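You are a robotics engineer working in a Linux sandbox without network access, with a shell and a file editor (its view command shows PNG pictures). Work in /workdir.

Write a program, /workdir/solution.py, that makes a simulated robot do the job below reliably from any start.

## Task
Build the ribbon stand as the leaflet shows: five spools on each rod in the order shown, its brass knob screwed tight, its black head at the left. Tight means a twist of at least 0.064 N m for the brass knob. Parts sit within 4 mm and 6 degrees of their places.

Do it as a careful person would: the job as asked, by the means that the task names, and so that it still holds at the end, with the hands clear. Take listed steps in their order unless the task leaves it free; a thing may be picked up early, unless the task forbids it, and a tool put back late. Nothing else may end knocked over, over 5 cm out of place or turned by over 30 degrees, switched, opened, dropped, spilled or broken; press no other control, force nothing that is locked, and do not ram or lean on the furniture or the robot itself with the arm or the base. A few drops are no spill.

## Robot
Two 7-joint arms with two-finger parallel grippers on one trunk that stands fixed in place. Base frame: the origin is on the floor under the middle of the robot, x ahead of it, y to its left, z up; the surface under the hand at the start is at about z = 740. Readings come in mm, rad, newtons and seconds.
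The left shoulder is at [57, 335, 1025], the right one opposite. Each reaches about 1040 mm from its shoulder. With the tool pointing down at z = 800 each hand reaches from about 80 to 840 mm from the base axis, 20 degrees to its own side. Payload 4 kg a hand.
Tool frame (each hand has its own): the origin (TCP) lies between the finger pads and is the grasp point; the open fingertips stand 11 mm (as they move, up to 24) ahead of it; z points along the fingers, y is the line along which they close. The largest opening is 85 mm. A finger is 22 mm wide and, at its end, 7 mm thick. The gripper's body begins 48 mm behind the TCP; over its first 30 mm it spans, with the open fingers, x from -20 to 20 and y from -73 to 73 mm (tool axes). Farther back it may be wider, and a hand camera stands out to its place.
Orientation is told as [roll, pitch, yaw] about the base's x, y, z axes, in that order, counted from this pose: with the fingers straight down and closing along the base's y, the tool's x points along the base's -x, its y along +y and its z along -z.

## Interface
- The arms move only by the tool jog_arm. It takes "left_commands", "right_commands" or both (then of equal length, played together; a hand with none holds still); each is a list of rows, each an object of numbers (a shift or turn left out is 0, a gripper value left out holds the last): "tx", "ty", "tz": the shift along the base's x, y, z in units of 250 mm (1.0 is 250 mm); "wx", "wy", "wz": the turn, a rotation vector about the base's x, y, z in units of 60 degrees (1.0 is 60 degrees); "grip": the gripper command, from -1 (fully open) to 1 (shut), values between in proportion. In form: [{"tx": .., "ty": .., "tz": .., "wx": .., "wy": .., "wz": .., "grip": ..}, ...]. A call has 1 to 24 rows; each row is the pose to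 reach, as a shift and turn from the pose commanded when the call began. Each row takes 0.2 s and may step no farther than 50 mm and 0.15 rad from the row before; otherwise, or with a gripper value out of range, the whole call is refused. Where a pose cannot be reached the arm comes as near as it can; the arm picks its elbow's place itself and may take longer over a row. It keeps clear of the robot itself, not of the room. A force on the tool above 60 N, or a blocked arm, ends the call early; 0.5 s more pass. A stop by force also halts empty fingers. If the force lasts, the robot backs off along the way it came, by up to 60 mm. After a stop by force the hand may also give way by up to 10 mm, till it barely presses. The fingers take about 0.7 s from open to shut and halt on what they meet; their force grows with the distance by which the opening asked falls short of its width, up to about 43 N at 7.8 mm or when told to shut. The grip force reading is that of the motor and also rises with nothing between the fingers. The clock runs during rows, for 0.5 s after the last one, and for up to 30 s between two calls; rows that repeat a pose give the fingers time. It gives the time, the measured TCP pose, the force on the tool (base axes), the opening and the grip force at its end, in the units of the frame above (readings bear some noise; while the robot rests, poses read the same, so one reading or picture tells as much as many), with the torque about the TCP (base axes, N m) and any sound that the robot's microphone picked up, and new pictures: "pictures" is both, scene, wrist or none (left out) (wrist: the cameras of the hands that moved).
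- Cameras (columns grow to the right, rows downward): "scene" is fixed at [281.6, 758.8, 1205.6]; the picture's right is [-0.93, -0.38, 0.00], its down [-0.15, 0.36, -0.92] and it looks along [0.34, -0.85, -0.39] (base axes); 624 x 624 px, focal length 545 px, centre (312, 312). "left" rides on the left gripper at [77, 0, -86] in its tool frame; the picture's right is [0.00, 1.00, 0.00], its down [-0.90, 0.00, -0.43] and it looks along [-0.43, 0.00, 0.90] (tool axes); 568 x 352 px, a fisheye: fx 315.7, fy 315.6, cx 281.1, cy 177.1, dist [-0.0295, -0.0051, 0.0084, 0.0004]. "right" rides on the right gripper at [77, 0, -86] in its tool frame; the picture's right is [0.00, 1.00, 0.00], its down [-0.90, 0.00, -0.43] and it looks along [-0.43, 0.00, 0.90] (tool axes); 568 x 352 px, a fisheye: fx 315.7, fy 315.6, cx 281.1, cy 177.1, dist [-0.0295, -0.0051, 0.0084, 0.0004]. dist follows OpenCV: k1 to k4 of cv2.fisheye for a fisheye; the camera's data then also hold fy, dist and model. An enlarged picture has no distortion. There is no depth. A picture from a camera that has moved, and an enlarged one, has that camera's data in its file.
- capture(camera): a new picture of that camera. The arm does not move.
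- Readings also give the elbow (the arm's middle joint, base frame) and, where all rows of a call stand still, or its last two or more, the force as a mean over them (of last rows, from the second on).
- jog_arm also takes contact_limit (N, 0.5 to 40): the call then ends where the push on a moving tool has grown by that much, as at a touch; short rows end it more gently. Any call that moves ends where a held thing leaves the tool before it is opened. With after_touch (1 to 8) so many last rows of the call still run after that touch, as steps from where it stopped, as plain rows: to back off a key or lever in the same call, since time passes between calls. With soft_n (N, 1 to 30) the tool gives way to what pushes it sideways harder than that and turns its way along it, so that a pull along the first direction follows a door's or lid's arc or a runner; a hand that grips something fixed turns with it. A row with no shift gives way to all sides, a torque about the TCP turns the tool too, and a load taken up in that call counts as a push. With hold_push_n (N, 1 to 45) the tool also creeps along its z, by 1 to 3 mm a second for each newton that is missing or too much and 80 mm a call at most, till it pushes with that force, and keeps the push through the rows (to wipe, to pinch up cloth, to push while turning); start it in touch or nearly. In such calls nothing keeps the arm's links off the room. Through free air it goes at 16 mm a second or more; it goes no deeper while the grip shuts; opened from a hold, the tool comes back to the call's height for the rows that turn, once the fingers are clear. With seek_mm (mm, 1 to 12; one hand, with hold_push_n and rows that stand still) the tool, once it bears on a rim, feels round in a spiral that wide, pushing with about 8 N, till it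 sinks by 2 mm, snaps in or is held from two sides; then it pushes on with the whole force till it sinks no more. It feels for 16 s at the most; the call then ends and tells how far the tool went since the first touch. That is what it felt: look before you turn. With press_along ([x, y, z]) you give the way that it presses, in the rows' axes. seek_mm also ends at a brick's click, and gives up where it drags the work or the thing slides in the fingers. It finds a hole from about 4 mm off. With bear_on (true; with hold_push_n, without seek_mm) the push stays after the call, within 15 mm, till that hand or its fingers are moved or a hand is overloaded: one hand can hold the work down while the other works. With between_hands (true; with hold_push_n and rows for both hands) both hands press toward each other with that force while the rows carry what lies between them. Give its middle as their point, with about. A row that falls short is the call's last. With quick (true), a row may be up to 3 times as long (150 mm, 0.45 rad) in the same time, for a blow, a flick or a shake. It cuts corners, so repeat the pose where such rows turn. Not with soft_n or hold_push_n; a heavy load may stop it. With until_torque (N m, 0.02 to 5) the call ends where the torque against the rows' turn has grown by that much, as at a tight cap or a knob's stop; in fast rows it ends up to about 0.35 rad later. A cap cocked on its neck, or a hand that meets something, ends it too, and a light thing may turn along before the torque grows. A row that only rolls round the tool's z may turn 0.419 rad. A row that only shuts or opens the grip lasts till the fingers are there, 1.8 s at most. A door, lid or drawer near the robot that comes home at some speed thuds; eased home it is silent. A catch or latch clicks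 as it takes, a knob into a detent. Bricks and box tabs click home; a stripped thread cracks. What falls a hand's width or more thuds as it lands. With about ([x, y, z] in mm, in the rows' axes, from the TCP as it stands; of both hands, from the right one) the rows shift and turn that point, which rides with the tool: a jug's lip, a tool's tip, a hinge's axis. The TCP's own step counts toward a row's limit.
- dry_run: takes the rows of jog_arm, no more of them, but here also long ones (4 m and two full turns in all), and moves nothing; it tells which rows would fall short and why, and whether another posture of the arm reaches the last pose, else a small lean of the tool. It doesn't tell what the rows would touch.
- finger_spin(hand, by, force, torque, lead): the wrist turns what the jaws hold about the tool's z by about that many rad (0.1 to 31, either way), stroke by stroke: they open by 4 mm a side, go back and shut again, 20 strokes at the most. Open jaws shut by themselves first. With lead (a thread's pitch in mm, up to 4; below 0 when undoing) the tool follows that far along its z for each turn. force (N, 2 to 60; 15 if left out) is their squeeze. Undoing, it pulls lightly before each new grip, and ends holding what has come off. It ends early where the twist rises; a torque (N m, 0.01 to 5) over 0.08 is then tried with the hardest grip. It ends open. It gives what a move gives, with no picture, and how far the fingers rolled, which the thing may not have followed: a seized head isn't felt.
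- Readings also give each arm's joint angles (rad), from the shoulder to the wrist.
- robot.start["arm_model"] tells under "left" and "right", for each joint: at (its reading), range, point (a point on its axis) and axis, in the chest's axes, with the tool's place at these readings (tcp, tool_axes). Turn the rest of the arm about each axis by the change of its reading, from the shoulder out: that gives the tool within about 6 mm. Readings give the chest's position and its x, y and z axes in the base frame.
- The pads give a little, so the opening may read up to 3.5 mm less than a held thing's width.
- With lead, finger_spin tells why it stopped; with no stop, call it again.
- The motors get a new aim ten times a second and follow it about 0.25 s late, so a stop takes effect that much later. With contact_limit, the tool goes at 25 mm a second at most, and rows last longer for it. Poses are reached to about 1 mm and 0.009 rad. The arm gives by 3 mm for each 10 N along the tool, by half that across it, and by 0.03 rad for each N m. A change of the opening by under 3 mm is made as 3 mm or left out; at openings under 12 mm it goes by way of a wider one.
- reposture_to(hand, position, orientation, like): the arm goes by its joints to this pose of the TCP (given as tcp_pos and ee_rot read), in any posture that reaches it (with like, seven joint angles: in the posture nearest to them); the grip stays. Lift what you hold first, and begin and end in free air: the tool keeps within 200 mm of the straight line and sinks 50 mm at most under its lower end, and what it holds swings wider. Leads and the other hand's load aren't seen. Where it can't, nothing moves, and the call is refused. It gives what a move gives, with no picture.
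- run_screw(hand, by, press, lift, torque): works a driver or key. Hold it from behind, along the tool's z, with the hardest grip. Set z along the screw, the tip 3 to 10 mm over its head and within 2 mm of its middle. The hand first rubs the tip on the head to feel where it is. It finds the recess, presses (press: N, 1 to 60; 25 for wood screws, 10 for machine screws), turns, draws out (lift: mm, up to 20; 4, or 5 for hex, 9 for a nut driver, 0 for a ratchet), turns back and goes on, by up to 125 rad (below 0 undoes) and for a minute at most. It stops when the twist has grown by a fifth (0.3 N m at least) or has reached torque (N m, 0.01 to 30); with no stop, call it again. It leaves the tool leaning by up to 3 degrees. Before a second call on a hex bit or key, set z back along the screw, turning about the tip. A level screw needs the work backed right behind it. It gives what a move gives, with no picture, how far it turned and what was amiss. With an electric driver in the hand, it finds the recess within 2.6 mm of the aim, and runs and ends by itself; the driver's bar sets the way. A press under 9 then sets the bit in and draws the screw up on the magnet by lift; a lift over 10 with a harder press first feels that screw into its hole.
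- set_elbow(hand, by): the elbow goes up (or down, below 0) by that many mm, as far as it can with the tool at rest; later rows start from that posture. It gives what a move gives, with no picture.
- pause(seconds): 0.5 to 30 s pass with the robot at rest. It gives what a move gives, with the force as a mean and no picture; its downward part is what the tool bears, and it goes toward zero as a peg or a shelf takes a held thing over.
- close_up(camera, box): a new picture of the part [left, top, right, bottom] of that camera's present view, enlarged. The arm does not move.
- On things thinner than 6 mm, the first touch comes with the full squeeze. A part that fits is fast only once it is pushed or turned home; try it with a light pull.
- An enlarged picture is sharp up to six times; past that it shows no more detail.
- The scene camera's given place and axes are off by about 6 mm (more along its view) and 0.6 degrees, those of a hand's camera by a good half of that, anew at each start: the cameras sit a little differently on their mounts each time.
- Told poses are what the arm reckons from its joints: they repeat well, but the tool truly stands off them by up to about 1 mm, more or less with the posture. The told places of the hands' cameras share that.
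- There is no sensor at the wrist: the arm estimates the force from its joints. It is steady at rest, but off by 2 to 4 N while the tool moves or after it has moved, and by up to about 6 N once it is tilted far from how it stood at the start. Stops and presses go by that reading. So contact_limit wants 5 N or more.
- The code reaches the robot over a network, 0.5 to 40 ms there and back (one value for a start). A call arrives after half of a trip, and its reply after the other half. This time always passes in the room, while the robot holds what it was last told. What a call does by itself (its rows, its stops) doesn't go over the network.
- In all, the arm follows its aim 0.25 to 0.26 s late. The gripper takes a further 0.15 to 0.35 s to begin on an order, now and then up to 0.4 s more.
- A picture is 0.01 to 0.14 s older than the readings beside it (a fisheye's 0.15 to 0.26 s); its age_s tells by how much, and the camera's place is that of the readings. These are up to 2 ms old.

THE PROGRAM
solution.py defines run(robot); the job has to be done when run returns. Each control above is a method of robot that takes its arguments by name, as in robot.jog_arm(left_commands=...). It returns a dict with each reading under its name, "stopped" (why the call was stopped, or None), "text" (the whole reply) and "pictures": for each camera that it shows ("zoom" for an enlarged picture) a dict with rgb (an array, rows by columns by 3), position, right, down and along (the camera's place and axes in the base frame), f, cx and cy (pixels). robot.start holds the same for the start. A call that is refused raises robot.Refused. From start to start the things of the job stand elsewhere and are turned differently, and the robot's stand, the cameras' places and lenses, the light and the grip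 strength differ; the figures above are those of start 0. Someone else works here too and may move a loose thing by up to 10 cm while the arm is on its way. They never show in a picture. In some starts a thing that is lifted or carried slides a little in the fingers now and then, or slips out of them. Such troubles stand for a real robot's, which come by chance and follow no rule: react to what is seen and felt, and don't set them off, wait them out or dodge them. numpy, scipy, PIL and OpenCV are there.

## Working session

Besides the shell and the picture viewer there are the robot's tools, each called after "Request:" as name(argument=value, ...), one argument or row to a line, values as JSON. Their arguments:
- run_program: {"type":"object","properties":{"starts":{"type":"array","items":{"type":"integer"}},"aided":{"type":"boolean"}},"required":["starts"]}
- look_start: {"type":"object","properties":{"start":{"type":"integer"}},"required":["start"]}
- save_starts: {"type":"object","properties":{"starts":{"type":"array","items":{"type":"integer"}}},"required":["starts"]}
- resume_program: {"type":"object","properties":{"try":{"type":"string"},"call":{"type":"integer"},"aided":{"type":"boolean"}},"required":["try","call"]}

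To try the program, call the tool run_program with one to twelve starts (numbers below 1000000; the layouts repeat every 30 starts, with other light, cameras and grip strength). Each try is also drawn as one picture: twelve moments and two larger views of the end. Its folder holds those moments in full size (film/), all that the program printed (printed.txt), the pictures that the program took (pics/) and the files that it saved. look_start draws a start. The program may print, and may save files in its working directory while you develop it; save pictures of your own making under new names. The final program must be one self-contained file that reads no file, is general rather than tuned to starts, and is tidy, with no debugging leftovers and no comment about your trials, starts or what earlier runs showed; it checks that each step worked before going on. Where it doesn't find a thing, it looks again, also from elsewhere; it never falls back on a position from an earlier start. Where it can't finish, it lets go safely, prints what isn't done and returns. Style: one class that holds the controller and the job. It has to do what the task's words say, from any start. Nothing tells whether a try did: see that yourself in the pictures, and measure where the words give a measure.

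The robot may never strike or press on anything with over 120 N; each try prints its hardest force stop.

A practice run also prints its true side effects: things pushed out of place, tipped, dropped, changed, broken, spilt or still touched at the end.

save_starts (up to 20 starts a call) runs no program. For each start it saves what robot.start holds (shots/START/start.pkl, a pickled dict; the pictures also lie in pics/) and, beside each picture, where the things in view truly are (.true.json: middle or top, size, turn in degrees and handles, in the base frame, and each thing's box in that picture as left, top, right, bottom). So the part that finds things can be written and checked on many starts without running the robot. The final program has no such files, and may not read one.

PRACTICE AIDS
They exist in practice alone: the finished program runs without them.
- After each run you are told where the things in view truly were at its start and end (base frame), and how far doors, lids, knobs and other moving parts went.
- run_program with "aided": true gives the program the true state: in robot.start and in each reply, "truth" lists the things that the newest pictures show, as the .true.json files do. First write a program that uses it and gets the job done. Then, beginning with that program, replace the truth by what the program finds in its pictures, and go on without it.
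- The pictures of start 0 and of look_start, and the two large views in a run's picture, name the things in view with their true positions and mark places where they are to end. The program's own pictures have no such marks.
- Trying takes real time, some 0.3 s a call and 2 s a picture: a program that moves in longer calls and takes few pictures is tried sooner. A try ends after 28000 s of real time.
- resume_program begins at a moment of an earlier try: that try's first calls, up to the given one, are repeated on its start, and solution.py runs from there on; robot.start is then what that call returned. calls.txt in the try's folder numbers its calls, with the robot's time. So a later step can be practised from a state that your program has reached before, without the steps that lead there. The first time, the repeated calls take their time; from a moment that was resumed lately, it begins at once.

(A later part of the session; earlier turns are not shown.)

```bash
cd /workdir && cat src/15_arms.py src/20_plan.py
```

```text
    # ---- Moving the arms

    def follow(self, ways, opening=None, look=False, **options):
        """Leads each hand through its poses, and tells whether that went without a stop."""
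        rows = max(map(len, ways.values())) + 2 * look
        ways = {hand: way + way[-1:] * (rows - len(way)) for hand, way in ways.items()}
        for first in range(0, rows, 24):
            commands = {hand + "_commands": self.rows(self.tool(hand), way[first:first + 24], opening)
                        for hand, way in ways.items()}
            self.obey(self.robot.jog_arm, pictures="wrist" if look and first + 24 >= rows else "none",
                      **commands, **options)
            ends = [(self.tool(hand), way[:first + 24][-1]) for hand, way in ways.items()]
            if self.reading["stopped"] or any(apart(*end) > 12 or length(turn_between(*end)) > 0.05 for end in ends):
                return False
        return True

    @staticmethod
    def rows(start, way, opening):
        rows, last = [], np.zeros(3)
        for T in way:
            turn = turn_between(start, T)
            last = min((turn, turn - 2 * np.pi * unit(turn)), key=lambda v: length(v - last))
            values = np.r_[(T - start)[:3, 3] / 250, last / np.radians(60)]
            rows.append(dict(zip(("tx", "ty", "tz", "wx", "wy", "wz"), values.tolist())))
            if opening is not None:
                rows[-1]["grip"] = float(np.clip(1 - 2 * opening / 85, -1, 1))
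        return rows

    def obey(self, control, **arguments):
        """Calls one of the robot's controls and keeps track of what the hand holds."""
        try:
            self.reading = control(**arguments)
        except self.robot.Refused as refusal:
            raise self.Setback(f"the robot refused a move ({refusal})") from refusal
        if self.held:
            thing = self.held.thing
            thing.T = self.tool(self.hand) @ self.held.T
            if "left the tool" in (self.reading["stopped"] or "") or self.opening(self.hand) < self.held.grip.width - 4:
                thing.T[2, 3] = self.held.origin[2, 3]
                self.lose(thing, self.held.goal)
                self.held = None
                raise self.Setback(f"the {thing.name} slipped out of the fingers")

    def glide(self, goal, pitch=40.0, **options):
        """The working hand goes straight to a pose. Tells whether it got there."""
        return self.follow({self.hand: straight(self.tool(self.hand), goal, pitch)}, **options)

    def glance(self, goal):
        """The working hand goes straight toward a pose, and returns its view from where it got."""
        if not self.glide(goal, 20, look=True):
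            self.glide(self.tool(self.hand), look=True)
        return self.view(self.hand)

    def set_opening(self, opening):
        self.follow({self.hand: [self.tool(self.hand)]}, opening)

    def wrist(self, hand, tools):
        return tools[..., :3, 3] - HAND * tools[..., :3, 2] - self.shoulder[hand]

    def twist(self, hand):
        """The twist that the wrist would have with the elbow up, counted on past half a turn as its joints are."""
        tool, joints = self.tool(hand), self.joints(hand)
        swing, _, twist = wrist_joints(self.wrist(hand, tool), tool)
        about = SIDE[hand] * (joints[4] + joints[6]) - swing
        return about + wrap(twist - about)

    def twist_at(self, hand, tool):
        return wrist_joints(self.wrist(hand, tool), tool)[2]

    def rolled(self, tool, twist):
        """This pose of the working hand, rolled about its own axis till the wrist has this twist."""
        return tool @ yawed(0, 0, 0, twist - self.twist_at(self.hand, tool))

    def way(self, hand, goal, height):
        """Poses that lead straight up or down to a height, across at that height, and on to the goal.

        Across, the wrist's joints turn evenly, so that they don't run into their limits and the wrist doesn't flip,
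        and the fingers stay over the table.
        """
        start = self.tool(hand)
        ends = np.array([raised(T, height - T[2, 3]) for T in (start, goal)])
        wrists = within_reach(self.wrist(hand, ends))
        joints = wrist_joints(wrists, ends)
        joints[0, 2] = self.twist(hand) + wrap(joints[0, 2] - self.twist(hand))
        joints = np.clip(joints, (-2.2, 0.35, -2.8), (2.2, 1.8, 2.8))
        count = int(max(apart(*ends) / 12, np.abs(joints[1] - joints[0]).max() / 0.04)) + 2
        wrists = np.linspace(*wrists, count)
        turns = Rotation.from_euler("ZYZ", np.linspace(*joints, count) + (0, 0, np.pi)).as_matrix()
        tools, front = np.array([ends[0]] * count), min(self.front, *ends[:, 0, 3])
        for _ in range(6):
            short = np.c_[np.maximum(front - tools[:, 0, 3], 0), np.zeros(count), height - tools[:, 2, 3]]
            wrists = within_reach(wrists + 0.6 * short)
            tools[:, :3, :3] = forearm(wrists) @ turns
            tools[:, :3, 3] = self.shoulder[hand] + wrists + HAND * tools[:, :3, 2]
        corners = [start, tools[0]]
        for T, after in zip(tools[1:], tools[2:]):
            if len(straight(corners[-1], after, 45)) > 1:
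                corners.append(T)
        corners += [tools[-1], goal]
        return [T for A, B in zip(corners, corners[1:]) if apart(A, B) > 1 or length(turn_between(A, B)) > 0.01
                for T in straight(A, B, 30 if B is goal else 45)] + [goal]

    def load(self):
        """Points all over the held thing, in the tool's frame."""
        return apply(self.held.T, skin(shape_of(self.held.thing).solids)) if self.held else np.zeros((0, 3))

    def overhang(self):
        return length(self.load()).max(initial=20) - 20

    def clear_way(self, goal, opening):
        """The lowest way to the goal that leaves room round the hand and its load; else the roomiest.

        An empty hand stays high, and so does any hand while a thing is missing.
        """
        start, solids = self.tool(self.hand), self.solids(self.held and self.held.thing)
        points = np.r_[hand_skin(round(max(opening or 0, self.opening(self.hand)))), self.load()]
        wanted = min(25, self.room([start, goal], points, solids) - 1)
        lowest = (min if self.held else max)(start[2, 3], goal[2, 3])
        if (self.missing() or not self.held) and length((goal - start)[:2, 3]) > 80:
            lowest = max(lowest, TABLE + 200 + self.overhang())
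        best = -np.inf, None
        for height in np.arange(lowest, max(lowest, TABLE + 380) + 1, 25):
            way = self.way(self.hand, goal, height)
            dense = [T for A, B in zip([start] + way, way) for T in straight(A, B, 14)]
            room = self.room(dense, points, solids)
            if room >= wanted:
                return way
            best = max(best, (room, way), key=lambda option: option[0])
        return best[1]

    def stride(self, way, opening, look):
        """Leads the working hand along a way in stretches, raising the elbow wherever it has drifted aside."""
        for first in range(0, len(way), 12):
            if abs(self.joints(self.hand)[2]) > 0.6:
                self.obey(self.robot.set_elbow, hand=self.hand, by=200)
            if not self.follow({self.hand: way[first:first + 12]}, opening, look and first + 12 >= len(way)):
                return False
        return True

    def travel(self, goal, opening=None, look=False):
        """Brings the working hand to a pose in free air, if need be in a new posture, and returns its view."""
        for attempt in range(3):
            if attempt == 2 or abs(self.joints(self.hand)[4]) > 2.8 or self.joints(self.hand)[5] < -0.2:
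                self.start_afresh()
            if self.stride(self.clear_way(goal, opening), opening, look):
                return self.view(self.hand) if look else None
            if self.reading["stopped"]:
                for thing in self.standing():
                    if length((thing.T - self.tool(self.hand))[:2, 3]) < 150:
                        self.lose(thing)
                raise self.Setback(f"the {self.hand} hand met something on its way")
        self.failed.append(goal)
        raise self.Setback(f"the {self.hand} arm doesn't get there")

    def start_afresh(self):
        """Lifts the hand and leads the arm by its joints, a quarter of the way at a time, to an easy posture."""
        hand, side = self.hand, SIDE[self.hand]
        self.glide(raised(self.tool(hand), max(0, TABLE + 230 + self.overhang() - self.tool(hand)[2, 3])))
        easy = -side * heading(self.wrist(hand, self.tool(hand))), 0.3, 0, 1.4, 0, 1.4, 0
        for joints in np.linspace(self.joints(hand), easy, 5)[1:]:
            T = pose(self.shoulder[hand])
            for swing, bend, link in zip(joints[:6:2] * (-side, side, side), joints[1::2], (UPPER_ARM, FOREARM, HAND)):
                T = T @ yawed(0, 0, 0, swing) @ pose(turn=(0, bend, 0)) @ pose(link * UP)
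            angles = Rotation.from_matrix((T @ yawed(0, 0, 0, side * joints[6]))[:3, :3] * (1, -1, -1)).as_euler("xyz")
            self.obey(self.robot.reposture_to, hand=hand, position=T[:3, 3].tolist(), orientation=angles.tolist(),
                      like=joints.tolist())

    def park(self):
        if apart(self.tool(self.hand), PARKED[self.hand]) > 10:
            self.travel(PARKED[self.hand])

    def use(self, hand):
        if hand != self.hand:
            self.park()
            self.hand = hand

    # ---- Reach and room

    def strain(self, hand, tools):
        """How hard these poses are for the arm with its elbow up: 0 is easy, over 1 is out of reach."""
        wrist = self.wrist(hand, tools)
        reach, (swing, bend, twist) = length(wrist), np.abs(np.moveaxis(wrist_joints(wrist, tools), -1, 0))
        elbow_out = ((wrist - FOREARM * forearm(wrist)[..., 2])[..., :2] * unit(wrist[..., :2])).sum(-1)
        return np.max([(reach - 560) / 165, (480 - reach) / 170, (240 - elbow_out) / 150, (250 - wrist[..., 0]) / 130,
                       (330 - length((wrist + 2 * self.shoulder[hand] * (0, 1, 0))[..., :2])) / 130,
                       swing / 2.3, (bend - 1.3) / 0.6, (0.85 - bend) / 0.65, (twist / 2.95) ** 3,
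                       -SIDE[hand] * tools[..., 1, 3] / 400], axis=0)

    @staticmethod
    def room(tools, points, solids):
        """The least gap that these points, riding with the tool through these poses, leave to solids and table."""
        points = apply(np.asarray(tools), points).reshape(-1, 3)
        return min(gap(solids, points[points[:, 2] < TABLE + 290]).min(initial=30), 6 * (points[:, 2].min() - TABLE))

    def easiest(self, hand, grip, poses, rise, solids):
        """Of these poses of a part the one that is best held with this grasp, as (cost, pose).

        The hand has to get there, open, along its fingers, and with the part from so far above. Poses that
        have failed before cost more.
        """
        tools = poses @ grip.tool
        backs = np.stack([drawn_back(tools, d) for d in np.linspace(0, grip.run_in, 4)], 1)
        lifts = np.stack([raised(tools, h) for h in np.linspace(0, rise, int(rise / 25) + 2)], 1)
        passed = np.concatenate([backs, lifts], 1)
        strains = self.strain(hand, passed).max(1)
        best = np.inf, None
        for k in np.argsort(strains):
            if strains[k] > 1 or strains[k] ** 2 >= best[0]:
                break
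            room = min(self.room(backs[k], hand_skin(grip.opening), solids),
                       self.room(lifts[k], hand_skin(grip.width), solids))
            repeats = sum((np.abs(passed[k] - T) < (0.25, 0.25, 0.25, 15)).all((1, 2)).any() for T in self.failed)
            cost = strains[k] ** 2 + max(0, 1 - room / 20) + 0.7 * repeats
            if room > 4 and cost < best[0]:
                best = cost, poses[k]
        return best

    @staticmethod
    def grips(thing):
        """The grasps that suit a thing as it is now. The base is taken through a free slot or by a panel."""
        if thing.kind != "base":
            return GRASPS[sort_of(thing)]
        panels = [mounted.T for mounted in thing.parts if mounted.kind == "panel"]
        return ([grip for grip in GRASPS["base"] if all(apart(grip.tool, T) > 60 for T in panels)]
                + [SimpleNamespace(**{**vars(grip), "tool": T @ grip.tool})
                   for T in panels for grip in GRASPS["panel"] if grip.mounts])

    def holds(self, thing, rise, grips):
        """Each way in which a hand can take a thing with one of these grasps: a plan that lacks its goal."""
        for hand, grip in product(SIDE, grips):
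            cost, start = self.easiest(hand, grip, thing.T @ TURNS[thing.kind], min(rise, 45), self.solids(thing))
            if start is not None:
                cost += grip.cost + 0.2 * (hand != self.hand)
                yield SimpleNamespace(cost=cost, thing=thing, hand=hand, grip=grip, start=start, goal=None)

    def best_plan(self, holds, goal, rise):
        """The best of these holds to bring its thing to a pose from so far above, or None."""
        best = None
        for hold in sorted(holds, key=lambda hold: hold.cost):
            if best and best.cost < hold.cost:
                break
            cost, end = self.easiest(hold.hand, hold.grip, goal @ TURNS[hold.thing.kind], rise, self.solids(hold.thing))
            if end is not None and (not best or hold.cost + cost < best.cost):
                best = SimpleNamespace(**{**vars(hold), "cost": hold.cost + cost, "goal": end})
        return best

    def plan(self, things, goal, rise, grips=None):
        """The best way to bring one of these things to a pose, with one of the grasps that mount if none are given."""
        holds = [hold for thing in things
                 for hold in self.holds(thing, rise, grips or [grip for grip in self.grips(thing) if grip.mounts])]
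        return self.best_plan(holds, goal, rise)

    def free_places(self, thing, rests):
        """Poses in which a thing could rest clear of all others, the nearest first. The base has to slide there.

        The table is taken to reach little farther to the front than the foremost part stood at the start.
        """
        sliding, start = thing.kind == "base", thing.T
        solids, outline = self.solids(thing), skin(shape_of(thing).solids)
        if sliding:
            places = [pose((x, y, 0)) @ start @ yawed(0, 0, 0, yaw)
                      for x, y, yaw in grid(np.arange(-150, 91, 30), np.arange(-120, 121, 40), np.arange(-4, 5) * 0.35)]
        else:
            places = [pose(p) @ T for p in grid(np.arange(420, 741, 40), np.arange(-400, 401, 40), TABLE) for T in rests]
        wanted = min(8, gap(solids, apply(start, outline)).min() - 1) if sliding else 28
        for T in sorted(places, key=lambda T: apart(start, T) + 100 * sliding * length(turn_between(start, T))):
            passed = straight(start, T, 15) if sliding else [T]
            inside = apply(T, outline)[:, 0].min() > self.front - (70 if sliding else 30) and T[0, 3] < 741
            if inside and gap(solids, apply(np.array(passed), outline)).min() > wanted:
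                yield T

    @staticmethod
    def supposing(thing, T, outlook):
        """What the outlook gives if the thing is in this pose."""
        real, thing.T = thing.T, T
        plan = outlook()
        thing.T = real
        return plan

    def best_move(self, thing, rests, outlook):
        """The plan that moves a thing to a free place where the outlook gives a good plan, or None."""
        options, rise = [], 1 if thing is self.base else 40
        holds = list(self.holds(thing, rise, self.grips(thing)))
        for T in islice(self.free_places(thing, rests), 300 if holds else 0):
            move = self.best_plan(holds, T, rise)
            later = move and self.supposing(thing, T, outlook)
            if later:
                options.append((later.cost + 0.5 * move.cost + 0.02 * len(options), move))
            if len(options) == 12:
                break
        return min(options, key=lambda option: option[0])[1] if options else None
```

```bash
cd /workdir && sed -n 1,260p src/30_job.py
```

```text
    # ---- Knowing where things are

    def survey(self, aside):
        """Both hands look the table over from several places, so far from its middle. Returns their views."""
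        views, working = [], self.hand
        for x, tilt, share in ((560, 10, 0.5), (650, 25, 0), (500, 10, 0)):
            ways = {}
            for hand, side in SIDE.items():
                goal = aimed((x, aside * side, TABLE + 300), tilt, -share * self.twist(hand))
                ways[hand] = self.way(hand, goal, max(goal[2, 3], self.tool(hand)[2, 3]))
            if self.follow(ways, 85, look=True):
                views += [self.view(hand) for hand in SIDE]
        self.follow({hand: self.way(hand, PARKED[hand], TABLE + 300) for hand in SIDE if hand != working})
        return views

    def look_round(self):
        views = [self.view(hand) for hand in SIDE] + self.survey(220)
        self.calibrate(views)
        self.detect(views, 0.75)
        self.find_leaflet(views)
        self.detect(views)
        self.search()
        self.front = min((thing.T[0, 3] for thing in self.standing()), default=self.front)
        for panel in self.known("panel"):
            self.fixtures += placed(panel.T, SHAPES["groove"].solids)

    def look_at(self, point):
        """Views of a spot on the table from three sides."""
        tools, views = raised(pose((*point[:2], TABLE)), self.overhang()) @ LOOKOUTS, []
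        if not self.held:
            self.use(min(SIDE, key=lambda hand: self.strain(hand, tools).min() + 0.2 * (hand != self.hand)))
        strains = self.strain(self.hand, tools)
        while len(views) < 3 and strains.min() < 1:
            tool = tools[strains.argmin()]
            views.append(self.travel(tool, None if self.held else 85, look=True))
            strains[length(apply(tools, CAMERA)[:, 0] - apply(tool, CAMERA)) < 100] = 1
        return views

    def review(self, views, least):
        """Finds missing things in these views, and those that the views show to have left their places."""
        self.detect(views, least)
        gone = [thing for thing in self.standing() if self.locate(views, thing, thing.T)[1] < 0.25]
        if gone and not self.held:
            for thing in gone:
                self.lose(thing)
            self.detect(views, least)

    def search(self):
        """Looks for all that is missing round where it was last seen, and then all over the table."""
        views = []
        if self.missing() and self.held and capped(self.held.thing):
            self.put_back()
        for thing in self.missing():
            if thing.T is None and thing.guesses:
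                views += self.look_at(thing.guesses[-1][:3, 3])
                self.review(views, 0.72)
        for aside in (220, 400):
            if self.missing():
                self.put_back()
                self.park()
                views += self.survey(aside)
                self.review(views, 0)

    def known(self, name):
        """The loose things of this name whose places are known."""
        things = [thing for thing in self.things if thing.name == name and thing.T is not None]
        if not things:
            raise self.Setback(f"the {name} is nowhere to be seen")
        return things

    def confirm(self, thing, view):
        """Corrects a thing's pose from a near view; it counts as missing if it isn't where it was."""
        T, share = self.locate([view], thing, thing.T)
        if not share > 0.7:
            starts = [(thing.T, 1)] + [(pose(p) @ thing.T, 7) for p in circle(12, 8)]
            T, share = self.best([(T, share)] + [self.locate([view], thing, *start) for start in starts])
        found_again = thing.guesses and apart(thing.guesses[-1], thing.T) < 4
        if not share > (0.35 if found_again else 0.55 if thing.kind in ("base", "panel") else 0.45):
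            self.lose(thing)
            raise self.Setback(f"the {thing.name} isn't where it was")
        thing.T = T

    # ---- Taking and placing

    def grip(self, thing, grip):
        """Looks at a thing from close by and puts the open fingers round it."""
        self.confirm(thing, self.travel(drawn_back(thing.T @ grip.tool, grip.run_in), grip.opening, look=True))
        tool = thing.T @ grip.tool
        entry = drawn_back(tool, grip.run_in - 10)
        self.follow({self.hand: straight(self.tool(self.hand), entry) + straight(entry, tool, 10)}, contact_limit=10)
        if apart(self.tool(self.hand), tool) > 3:
            self.miss(thing, grip, f"the fingers met something on their way to the {thing.name}")
        if grip.feel:
            self.glide(drawn_back(tool, -grip.feel), 2, contact_limit=6)

    def squeeze(self, thing, grip):
        self.set_opening(0)
        if abs(self.opening(self.hand) - grip.width) > 3.5:
            self.miss(thing, grip, f"the fingers missed the {thing.name}")

    def miss(self, thing, grip, reason):
        self.failed.append(self.tool(self.hand))
        self.lose(thing)
        self.back_off(grip)
        raise self.Setback(reason)

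    def take(self, plan):
        """Grips a thing as planned and, unless it is the base, lifts it."""
        thing, grip = plan.thing, plan.grip
        self.use(plan.hand)
        thing.T = plan.start
        self.grip(thing, grip)
        self.squeeze(thing, grip)
        off = inverse(self.tool(self.hand)) @ thing.T @ grip.tool
        T = pose(off[:3, 3] * (1, 0, 1), turn_between(pose(), off) * (0, 1, 0)) @ inverse(grip.tool)
        self.held = SimpleNamespace(thing=thing, grip=grip, T=T, origin=thing.T, goal=plan.goal, misses=0)
        if thing is not self.base:
            self.glide(raised(self.tool(self.hand), 45), 15)

    def back_off(self, grip):
        """Opens the fingers, draws them back and returns the view from there."""
        self.held = None
        self.set_opening(grip.opening)
        return self.glance(drawn_back(self.tool(self.hand), grip.run_in))

    def refit(self, view):
        """Finds how the held thing sits in the fingers. Returns how far it has slid, or NaN if that isn't seen."""
        thing, frame = self.held.thing, view.tool
        form, others, wobble = shape_of(thing), self.solids(thing), 0.03 * capped(thing)
        fits = [self.fit([view], form, thing.T, (1, 0.5, 1, 0, 0.008, wobble), others, frame)]
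        if not fits[0][1] > 0.9:
            for step, turn in product(grid([0, -7, 7], [0], [0, -7, 7, 14, 21]), (0, 0.05)):
                start = pose(frame[:3, :3] @ step) @ thing.T
                T, share = self.fit([view], form, start, (4, 0.5, 4, 0, turn, wobble), others, frame)
                fits.append((T, share - 0.03 - min(1.5 * abs(turn_between(start, T) @ frame[:3, 1]), 0.08)))
        T, share = self.best(fits)
        if not share > 0.45:
            return np.nan
        slid = apart(T @ inverse(thing.T) @ frame, frame)
        thing.T, self.held.T = T, inverse(frame) @ T
        return slid

    def present(self, T):
        """Brings the held thing to a pose. Returns the view from there and how far the thing had slid."""
        slides = []
        while len(slides) < 3 and (not slides or slides[-1] > 2.5):
            view = self.travel(T @ inverse(self.held.T), look=True)
            slides.append(self.refit(view))
        return view, sum(slides)

    def lower(self, T, height, force=8):
        """Lowers the held thing to a pose, feeling its way from so far above. Returns how far short it stopped."""
        thing, tool = self.held.thing, T @ inverse(self.held.T)
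        above = raised(tool, height)
        self.glide(raised(tool, max(height, thing.T[2, 3] - T[2, 3])), 25)
        self.glide(above, 10)
        self.follow({self.hand: straight(above, tool, 5)}, contact_limit=force)
        return thing.T[2, 3] - T[2, 3]

    def settle(self, T, height, short):
        """Lowers the held thing and tells whether it got to within so much of the pose, allowing for a slide."""
        if self.lower(T, height) > short:
            self.refit(self.glance(self.tool(self.hand)))
        return self.held.thing.T[2, 3] - T[2, 3] <= short

    def insert(self, T):
        """Lowers the held panel into its slots. After two misses it feels round for them."""
        if not self.settle(T, 21, 8) and self.held.misses > 1:
            self.follow({self.hand: [self.tool(self.hand)] * 2}, hold_push_n=8, seek_mm=5, press_along=[0, 0, -1])
        if self.held.thing.T[2, 3] - T[2, 3] > 5:
            self.withdraw(45, "the panel's tabs don't go into their slots")

    def withdraw(self, height, reason):
        """Lifts the held thing off again after a miss, till it is so high over its goal."""
        self.held.misses += 1
        self.glide(raised(self.tool(self.hand), self.held.goal[2, 3] + height - self.held.thing.T[2, 3]), 15)
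        raise self.Setback(reason)

    def let_go(self, T):
        """Lets go of the held thing and sees whether it stays in this pose."""
        thing = self.held.thing
        thing.T = T
        self.confirm(thing, self.back_off(self.held.grip))

    def set_down(self, T):
        """Puts the held thing down and lets go of it."""
        thing, self.held.goal = self.held.thing, T
        if thing is self.base:
            self.glide(T @ inverse(self.held.T), 10)
        else:
            self.present(raised(T, 40))
            if self.racked(T):
                self.insert(T)
            else:
                self.lower(raised(T, -1), 20, 6)
        self.let_go(T)

    def put_back(self):
        if self.held:
            self.set_down(self.held.origin)

    def racked(self, T):
        return T[2, 2] > 0.9 and gap(self.fixtures, T[:3, 3]) < 0

    def shift(self, thing, outlook):
        """Stands a thing up in a place where the outlook gives a plan, and tells whether there was one.

        A fallen rod with its knob on stays level if that will do. A fallen knob or panel that can't be stood up
        at once is first laid down in a way that allows it.
        """
        def standing_up():
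            holds, place = list(self.holds(thing, 40, self.grips(thing))), pose((*thing.T[:2, 3], TABLE))
            return next(filter(None, (self.best_plan(holds, place @ rest, 40) for rest in rests)), None)

        rests = SPINS[::3] @ pose(16 * UP) if thing.kind == "panel" else SPINS[:1]
        flat = SPINS[::3] @ resting(shape_of(thing), (0, -np.copysign(90, thing.T[2, 0]), 0))
        fallen = thing.T[2, 2] < 0.9
        move = fallen and capped(thing) and self.best_move(thing, flat, outlook)
        if not move and not self.racked(thing.T):
            move = self.best_move(thing, rests, outlook)
        if not move and fallen and thing.kind in ("knob", "panel"):
            move = self.best_move(thing, flat, standing_up)
        if move:
            self.take(move)
            self.set_down(move.goal)
        return bool(move)

    def make_way(self, things, outlook):
        """Moves one of these things, or else one that is in their way, for a better outlook. Tells whether it did."""
        def any_hold():
            return next(self.holds(things[0], 40, self.grips(things[0])), None)

        if any(self.shift(thing, outlook) for thing in things):
            return True
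        aim = outlook if any_hold() else any_hold
        others = sorted(self.standing(), key=lambda other: apart(other.T, things[0].T))
        return any(self.supposing(other, raised(other.T, -TABLE), aim) and self.shift(other, aim) for other in others)

    def arrange(self, things, outlook):
        """The plan that the outlook gives for the first of these things, once way has been made for it."""
        for _ in range(5):
            plan = outlook()
            if plan:
                return plan
            if not self.make_way(things, outlook):
                break
        self.lose(things[0])
        raise self.Setback(f"there is no way to handle the {things[0].name} where it is")

    def fetch(self, things, whole, seat, rise):
        """Takes one of these things so that it can go to its seat on the whole. Returns the seat as it is turned."""
        if self.held:
            thing = self.held.thing
            goal = self.easiest(self.hand, self.held.grip, whole.T @ seat @ TURNS[thing.kind], rise, self.solids(thing))[1]
            hopeful = self.held.grip.mounts and self.held.misses < (6 if thing.kind == "panel" else 2)
            if thing.name == things[0].name and goal is not None and hopeful:
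                return inverse(whole.T) @ goal
            self.put_back()
        plan = self.arrange([*things, whole], lambda: self.plan(things, whole.T @ seat, rise))
```

```bash
cd /workdir && sed -n 260,460p src/30_job.py; cat dev.py
```

```text
        plan = self.arrange([*things, whole], lambda: self.plan(things, whole.T @ seat, rise))
        self.take(plan)
        return inverse(whole.T) @ plan.goal

    def hover(self, whole, seat, rise, aside=0):
        """Holds the part over its seat, or so far short of it, finds both in the picture and tells how far it slid."""
        view, slid = self.present(raised(whole.T @ seat, rise) @ pose((-aside, 0, 0)))
        self.confirm(whole, view)
        self.held.goal = whole.T @ seat
        if np.isnan(slid) and self.held.thing.kind != "panel":
            self.held.misses += 1
            raise self.Setback(f"the {self.held.thing.name} doesn't sit in the fingers as it should")
        return slid

    def assemble(self, name, whole, seat, bring):
        """Brings a thing of this name to its seat on the whole, unless one sits there, and counts it as a part.

        Of two alike, one that has strayed goes first, as it may lie in the other's way.
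        """
        def seated():
            return [thing for thing in self.standing() if thing.name == name
                    and apart(thing.T @ TURNS[thing.kind], whole.T @ seat).min() < 10
                    and abs(thing.T[:3, 2] @ (whole.T @ seat)[:3, 2]) > 0.95]

        self.known(whole.name)
        if not seated():
            things = self.known(name)
            bring([thing for thing in things if thing.guesses] or things, whole, seat)
        if not seated():
            raise self.Setback(f"the {name} doesn't sit on the {whole.name}")
        thing = seated()[0]
        self.things = [other for other in self.things if other is not thing]
        thing.T = seat
        whole.parts.append(thing)

    # ---- The steps

    def square_up(self, seat):
        """Stands the held panel on the base, beside its slots, and takes a new grip with the fingers round it."""
        beside = self.base.T @ pose(seat[:3, 3] * 0.7 + 16 * UP)
        self.lower(raised(beside, -10), 30)
        self.set_opening(14)
        self.glide(beside @ self.held.grip.tool, 5)
        self.set_opening(0)
        self.held.T = inverse(self.tool(self.hand)) @ beside
        self.glide(raised(self.tool(self.hand), 29), 10)

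    def bring_panel(self, panels, base, seat):
        self.fetch(panels, base, seat, 45)
        if not self.hover(base, seat, 45) < 2.5 or self.held.misses % 2:
            self.square_up(seat)
            self.hover(base, seat, 45)
        self.insert(base.T @ seat)
        self.let_go(base.T @ seat)

    def bring_spool(self, spools, rod, seat):
        rise = 162 - seat[2, 3]
        above = self.fetch(spools, rod, raised(seat, 2), rise)
        self.hover(rod, above, rise, 75)
        if not self.settle(rod.T @ above, rise - 6, 6):
            self.withdraw(rise + 4, f"the {spools[0].name} spool doesn't go down the rod")
        self.let_go(rod.T @ seat)

    def bring_knob(self, knobs, rod, seat):
        pressed = self.fetch(knobs, rod, raised(seat, -2), 25)
        pressed = pressed @ yawed(0, 0, 0, self.twist_at(self.hand, rod.T @ pressed @ inverse(self.held.T)) + 0.45 * STROKE)
        self.hover(rod, pressed, 25, 40)
        self.lower(rod.T @ pressed, 14, 5)
        self.wind(8)
        self.let_go(rod.T @ seat)

    def bring_rod(self, rods, base, seat):
        seat = self.fetch(rods, base, seat, 55)
        self.hover(base, seat, 55)
        if not self.settle(raised(base.T @ seat, -1), 45, 5):
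            self.withdraw(55, "the rod doesn't go into its notches")
        self.let_go(base.T @ seat)

    def choose_rod(self, name, notch, colours):
        """Names the rod that is easier to load and to take up afterwards, and moves it if it has to be."""
        self.put_back()
        rods, knobs, first, (base,) = map(self.known, ("rod", "knob", colours[0], "base"))

        def outlook(rod):
            plans = [self.plan(first, rod.T @ pose(30 * UP), 132)]
            rod.parts = [part("spool", colour, pose((28 + 22 * k) * UP)) for k, colour in enumerate(colours)]
            plans += [self.plan(knobs, rod.T @ pose(146 * UP), 25),
                      self.plan([rod], base.T @ notch, 55, GRASPS["loaded rod"])]
            rod.parts = []
            return SimpleNamespace(cost=sum(plan.cost for plan in plans)) if all(plans) else None

        rod = min(rods, key=lambda rod: getattr(outlook(rod), "cost", np.inf))
        if not outlook(rod):
            self.shift(rod, lambda: outlook(rod))
        rod.name = name

    def mount_on(self, whole, name, seat, bring):
        self.assemble(name, self.known(whole)[0], seat, bring)

    def roll(self, tool, twist, **options):
        """Rolls the hand about the axis of this tool pose, up to this twist."""
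        now = self.twist(self.hand)
        twists = np.r_[now, np.linspace(now, twist, min(int(abs(twist - now) / 0.25) + 2, 21))]
        self.follow({self.hand: [self.rolled(tool, value) for value in twists]}, **options)

    def wind(self, push):
        """Turns the gripped knob as far as the wrist goes, pressing the rod on the table. Returns the push felt."""
        self.roll(self.tool(self.hand), STROKE / 2, hold_push_n=push)
        felt = self.reading[self.hand + "_ft_force"][2]
        self.glide(raised(self.tool(self.hand), 0.55 * push))
        return felt

    def stroke(self, rod, grip):
        """Takes a new grip on the knob, wherever the rod has crept, and screws it on. Returns the push felt."""
        self.roll(rod.T @ grip.tool, -STROKE / 2, look=True)
        self.confirm(rod, self.view(self.hand))
        self.glide(self.rolled(rod.T @ grip.tool, -STROKE / 2))
        self.squeeze(rod, grip)
        push = self.wind(15)
        self.set_opening(grip.opening)
        knob = rod.parts[-1]
        knob.T = pose(max(SEATED, knob.T[2, 3] - SINK) * UP)
        return push

    def knob_height(self, rod, grip):
        """Backs off the knob and measures from two sides how high it sits, or NaN if that isn't seen."""
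        views = [self.back_off(grip)]
        self.confirm(rod, views[0])
        self.roll(self.tool(self.hand), 0, look=True)
        T, share = self.fit(views + [self.view(self.hand)], SHAPES["knob"], rod.T @ pose((SEATED + 1) * UP),
                            (1.5, 1.5, 5, 0, 0, 0))
        return T[2, 3] - TABLE if share > 0.5 else np.nan

    def tighten(self, name):
        """Screws the knob down and two strokes on. The table holds the pressed rod till the knob is tight."""
        self.put_back()
        rod, = self.known(name)
        knob, grip = rod.parts[-1], GRASPS["screwing"]
        hold = self.arrange([rod], lambda: min(self.holds(rod, 1, [grip] * (not has_yaw(rod, rod.T))), default=None,
                                               key=lambda hold: hold.cost + 0.3 * (hold.hand != self.hand)))
        self.use(hold.hand)
        for leeway in (1.5, 2, 3):
            rod.T = pose((rod.T - hold.start)[:3, 3]) @ hold.start
            self.grip(rod, grip)
            pushes = [self.stroke(rod, grip) for _ in range(round((knob.T[2, 3] - SEATED) / SINK) + 2)]
            height = self.knob_height(rod, grip)
            if min(pushes) > 6 and max(pushes[-2:]) > 12 and height < SEATED + leeway:
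                return
            knob.T = pose(np.clip(np.nan_to_num(height), SEATED, STARTED) * UP)
        raise self.Setback("the knob doesn't screw down")

    def steps(self):
        """The leaflet's steps, each as what it does, a method and its arguments."""
        for side, x in (("left", -67), ("right", 67)):
            yield f"setting the {side} panel", self.mount_on, "base", "panel", pose((x, 0, 0)), self.bring_panel
        for rod, (y, z), colours in ROWS:
            notch = pose((-85.2, y, z), (0, np.pi / 2, 0))
            yield f"choosing the {rod}", self.choose_rod, rod, notch, colours
            for k, colour in enumerate(colours):
                yield f"threading the {colour} spool", self.mount_on, rod, colour, pose((28 + 22 * k) * UP), self.bring_spool
            yield f"starting the knob on the {rod}", self.mount_on, rod, "knob", pose(STARTED * UP), self.bring_knob
            yield f"tightening the knob on the {rod}", self.tighten, rod
            yield f"laying the {rod} into its notches", self.mount_on, "base", rod, notch, self.bring_rod

    def attempt(self, step, *arguments):
        for _ in range(10):
            try:
                self.search()
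                return step(*arguments)
            except self.Setback as setback:
                reason = setback
        raise reason

    def build(self):
        left = list(self.steps())
        try:
            self.look_round()
            while left:
                self.attempt(*left[0][1:])
                del left[0]
        except self.Setback as setback:
            print(f"Stopped, as {setback}. Not done: {', '.join(step[0] for step in left)}.")
        for clear_up in (self.put_back, self.release, self.park):
            try:
                clear_up()
            except self.Setback as setback:
                print(f"While clearing up, {setback}.")

    def release(self):
        """Lowers whatever is still held till it rests on something, and lets go of it."""
        if self.held:
            tool = self.tool(self.hand)
            self.glide(raised(tool, TABLE + 20 - tool[2, 3]), 10, contact_limit=6)
            self.back_off(self.held.grip)


def run(robot):
    RibbonStand(robot).build()
import pickle as _pk, time as _tm, traceback as _tb, json as _js
CAP=2400
class Dev(RibbonStand):
    def __init__(s,robot):
        s.L=open('log.txt','w',buffering=1); s.nv=0; s.calls=0; s.quiet=False; s.t0=_tm.time(); s.depth=0; s.truth=None; s.said=0
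        RibbonStand.__init__(s,robot)
    def log(s,*a): print('%4d %6.1f'%(s.calls,s.reading['clock']),*a,file=s.L)
    def obey(s,control,**kw):
        if s.reading['clock']>CAP: raise TimeoutError('cap')
        before={h:s.tool(h) for h in SIDE}
        def wrapped(**k):
            r=control(**k); s.calls+=1; s.reading=r
            for h in SIDE:
                rows=k.get(h+'_commands')
                if rows or k.get('hand')==h:
                    e=''
                    if rows:
                        q=rows[-1]; G=pose(before[h][:3,3]+250*np.array([q.get(c,0) for c in('tx','ty','tz')]),np.radians(60)*np.array([q.get(c,0) for c in('wx','wy','wz')]))@pose(-before[h][:3,3])@before[h]
                        e='n%d err %s %s'%(len(rows),np.round((s.tool(h)-G)[:3,3],1),np.round(1e3*turn_between(G,s.tool(h))).astype(int))
                    s.log('   ',h[0],e,'p',np.round(r[h+'_tcp_pos']).astype(int),'q',np.round(r[h+'_joint angles'],1),'ez',round(r[h+'_elbow'][2]),'F',r[h+'_ft_force'],'Tz',r[h+'_wrist_torque'][2],'w',r[h+'_width'],
                      ' | '.join(l for l in r['text'].split('\n') if l.strip() and 'joints allow' not in l and not l.startswith(('left_','right_','chest','clock','picture','pics')))[:260])
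            if r.get('truth'): s.truth=r['truth']
            return r
        RibbonStand.obey(s,wrapped,**kw)
    def view(s,hand):
        v=RibbonStand.view(s,hand); v.n=s.nv; s.nv+=1; v.truth=s.reading.get('truth')
        p=dict(s.reading['pictures'][hand]); p['rgb']=cv2.imencode('.png',p['rgb'])[1]
        _pk.dump(dict(pic=p,hand=hand,tool=v.tool,w=s.opening(hand),mount=s.mount,mat=s.mat,things=s.things,held=s.held,fixtures=s.fixtures,truth=v.truth,call=s.calls),open('v%03d.pkl'%v.n,'wb'))
        return v
    def fit(s,views,form,T,slack,others=(),frame=None):
        R,sh=RibbonStand.fit(s,views,form,T,slack,others,frame)
        if not s.quiet:
            s.log('  fit v%d'%views[0].n,'edges',len(form.edges),'share',round(sh,2),'d',np.round((R-T)[:3,3],1),np.round(1e3*turn_between(T,R)).astype(int),'z',round(R[2,3]-TABLE,1))
        return R,sh
    def against_truth(s,thing,view):
        if not view.truth or thing.T is None: return ''
        c=apply(thing.T,dict(base=(0,0,-9),panel=(0,0,53.5),rod=(0,0,76),spool=(0,0,11),knob=(0,0,14))[thing.kind])
        key=dict(base='stand base',panel='panel',rod='rod',knob='knob').get(thing.kind,thing.name+' ribbon')
        ts=[t for t in view.truth if key in t['name']]
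        if ts:
            t=min(ts,key=lambda t:length(c-t['centre'])); return 'TRUTH %s yaw %.1f %s tilt %.1f %s'%(np.round(c-t['centre'],1),np.degrees(heading(thing.T[:3,0])),t['yaw'],np.degrees(np.arccos(np.clip(thing.T[2,2],-1,1))),t.get('tilt'))
        return ''
    def spied(s,name,*a):
        old,s.quiet=s.quiet,True; s.shares=shares=[]; fit=s.fit
        def spy(*a,**k):
            r=fit(*a,**k); shares.append(np.nan_to_num(r[1])); return r
        s.fit=spy
        try: return getattr(RibbonStand,name)(s,*a)
        finally: s.quiet=old; del s.fit
    def confirm(s,thing,view):
        T0=thing.T
        try: s.spied('confirm',thing,view)
        finally: s.log('  confirm v%d'%view.n,thing.name,'+%d'%len(thing.parts),'share0 %.2f max %.2f'%(s.shares[0],max(s.shares)),'' if thing.T is None else np.round((thing.T-T0)[:3,3],1),s.against_truth(thing,view))
    def refit(s,view):
        T0=s.held.T; r=s.spied('refit',view); d=s.held.T@inverse(T0)
        s.log('  refit v%d'%view.n,s.held.thing.name,round(r,1),'share0 %.2f max %.2f'%(s.shares[0],max(s.shares)),np.round(d[:3,3],1),np.round(1e3*turn_between(pose(),d)).astype(int),s.against_truth(s.held.thing,view)); return r
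    def lose(s,thing,*g):
        s.log('  lose',thing.name,np.round(thing.T[:3,3])); RibbonStand.lose(s,thing,*g)
def _quiet(name):
    def f(s,*a,**k):
        old,s.quiet=s.quiet,True; known=[t for t in s.things if t.T is not None]
        try: return getattr(RibbonStand,name)(s,*a,**k)
        finally:
            s.quiet=old
            if name=='detect': s.log('detect',[(t.name,None if t.T is None else np.round(t.T[:3,3]).astype(int).tolist(),None if t.T is None else round(float(t.T[2,2]),1)) for t in s.things if not any(t is k for k in known)])
            elif name=='calibrate': s.log('mount',{h:(np.round(M[:3,3],1),np.round(1e3*Rotation.from_matrix(M[:3,:3]).as_rotvec(),1)) for h,M in s.mount.items()})
    setattr(Dev,name,f)
for _n in('calibrate','detect','review'): _quiet(_n)
def _traced(name):
    def f(s,*a,**k):
        def d(x):
            if hasattr(x,'kind'): return x.name
            if isinstance(x,list): return ','.join(map(d,x))
            if hasattr(x,'grip') and hasattr(x,'cost'): return '%s %s cost %.2f tilt %d'%(x.thing.name,x.hand,x.cost,round(np.degrees(np.arccos(-x.grip.tool[2,2]))))
            return str(x) if isinstance(x,(str,int,float,tuple)) else '.'
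        s.log('>',name,*map(d,a))
        try: r=getattr(RibbonStand,name)(s,*a,**k)
        except RibbonStand.Setback as e:
            if not hasattr(e,'told'): e.told=1; s.log('SETBACK',e); s.said+=1; s.said<6 and print(s.calls,e)
            raise
        if isinstance(r,(float,bool,np.bool_)): s.log('<',name,round(float(r),1))
        return r
    if hasattr(RibbonStand,name): setattr(Dev,name,f)
for _n in 'mount_on tighten take lower start_afresh make_way set_down square_up insert choose_rod wind knob_height look_at survey release stand_up'.split(): _traced(_n)
def run(robot):
    s=Dev(robot)
    try: s.build()
    except Exception as e:
        s.log(_tb.format_exc()); print('EXC',repr(e))
    s.log('END real',round(_tm.time()-s.t0)); print('calls',s.calls,'clock',s.reading['clock'])
```

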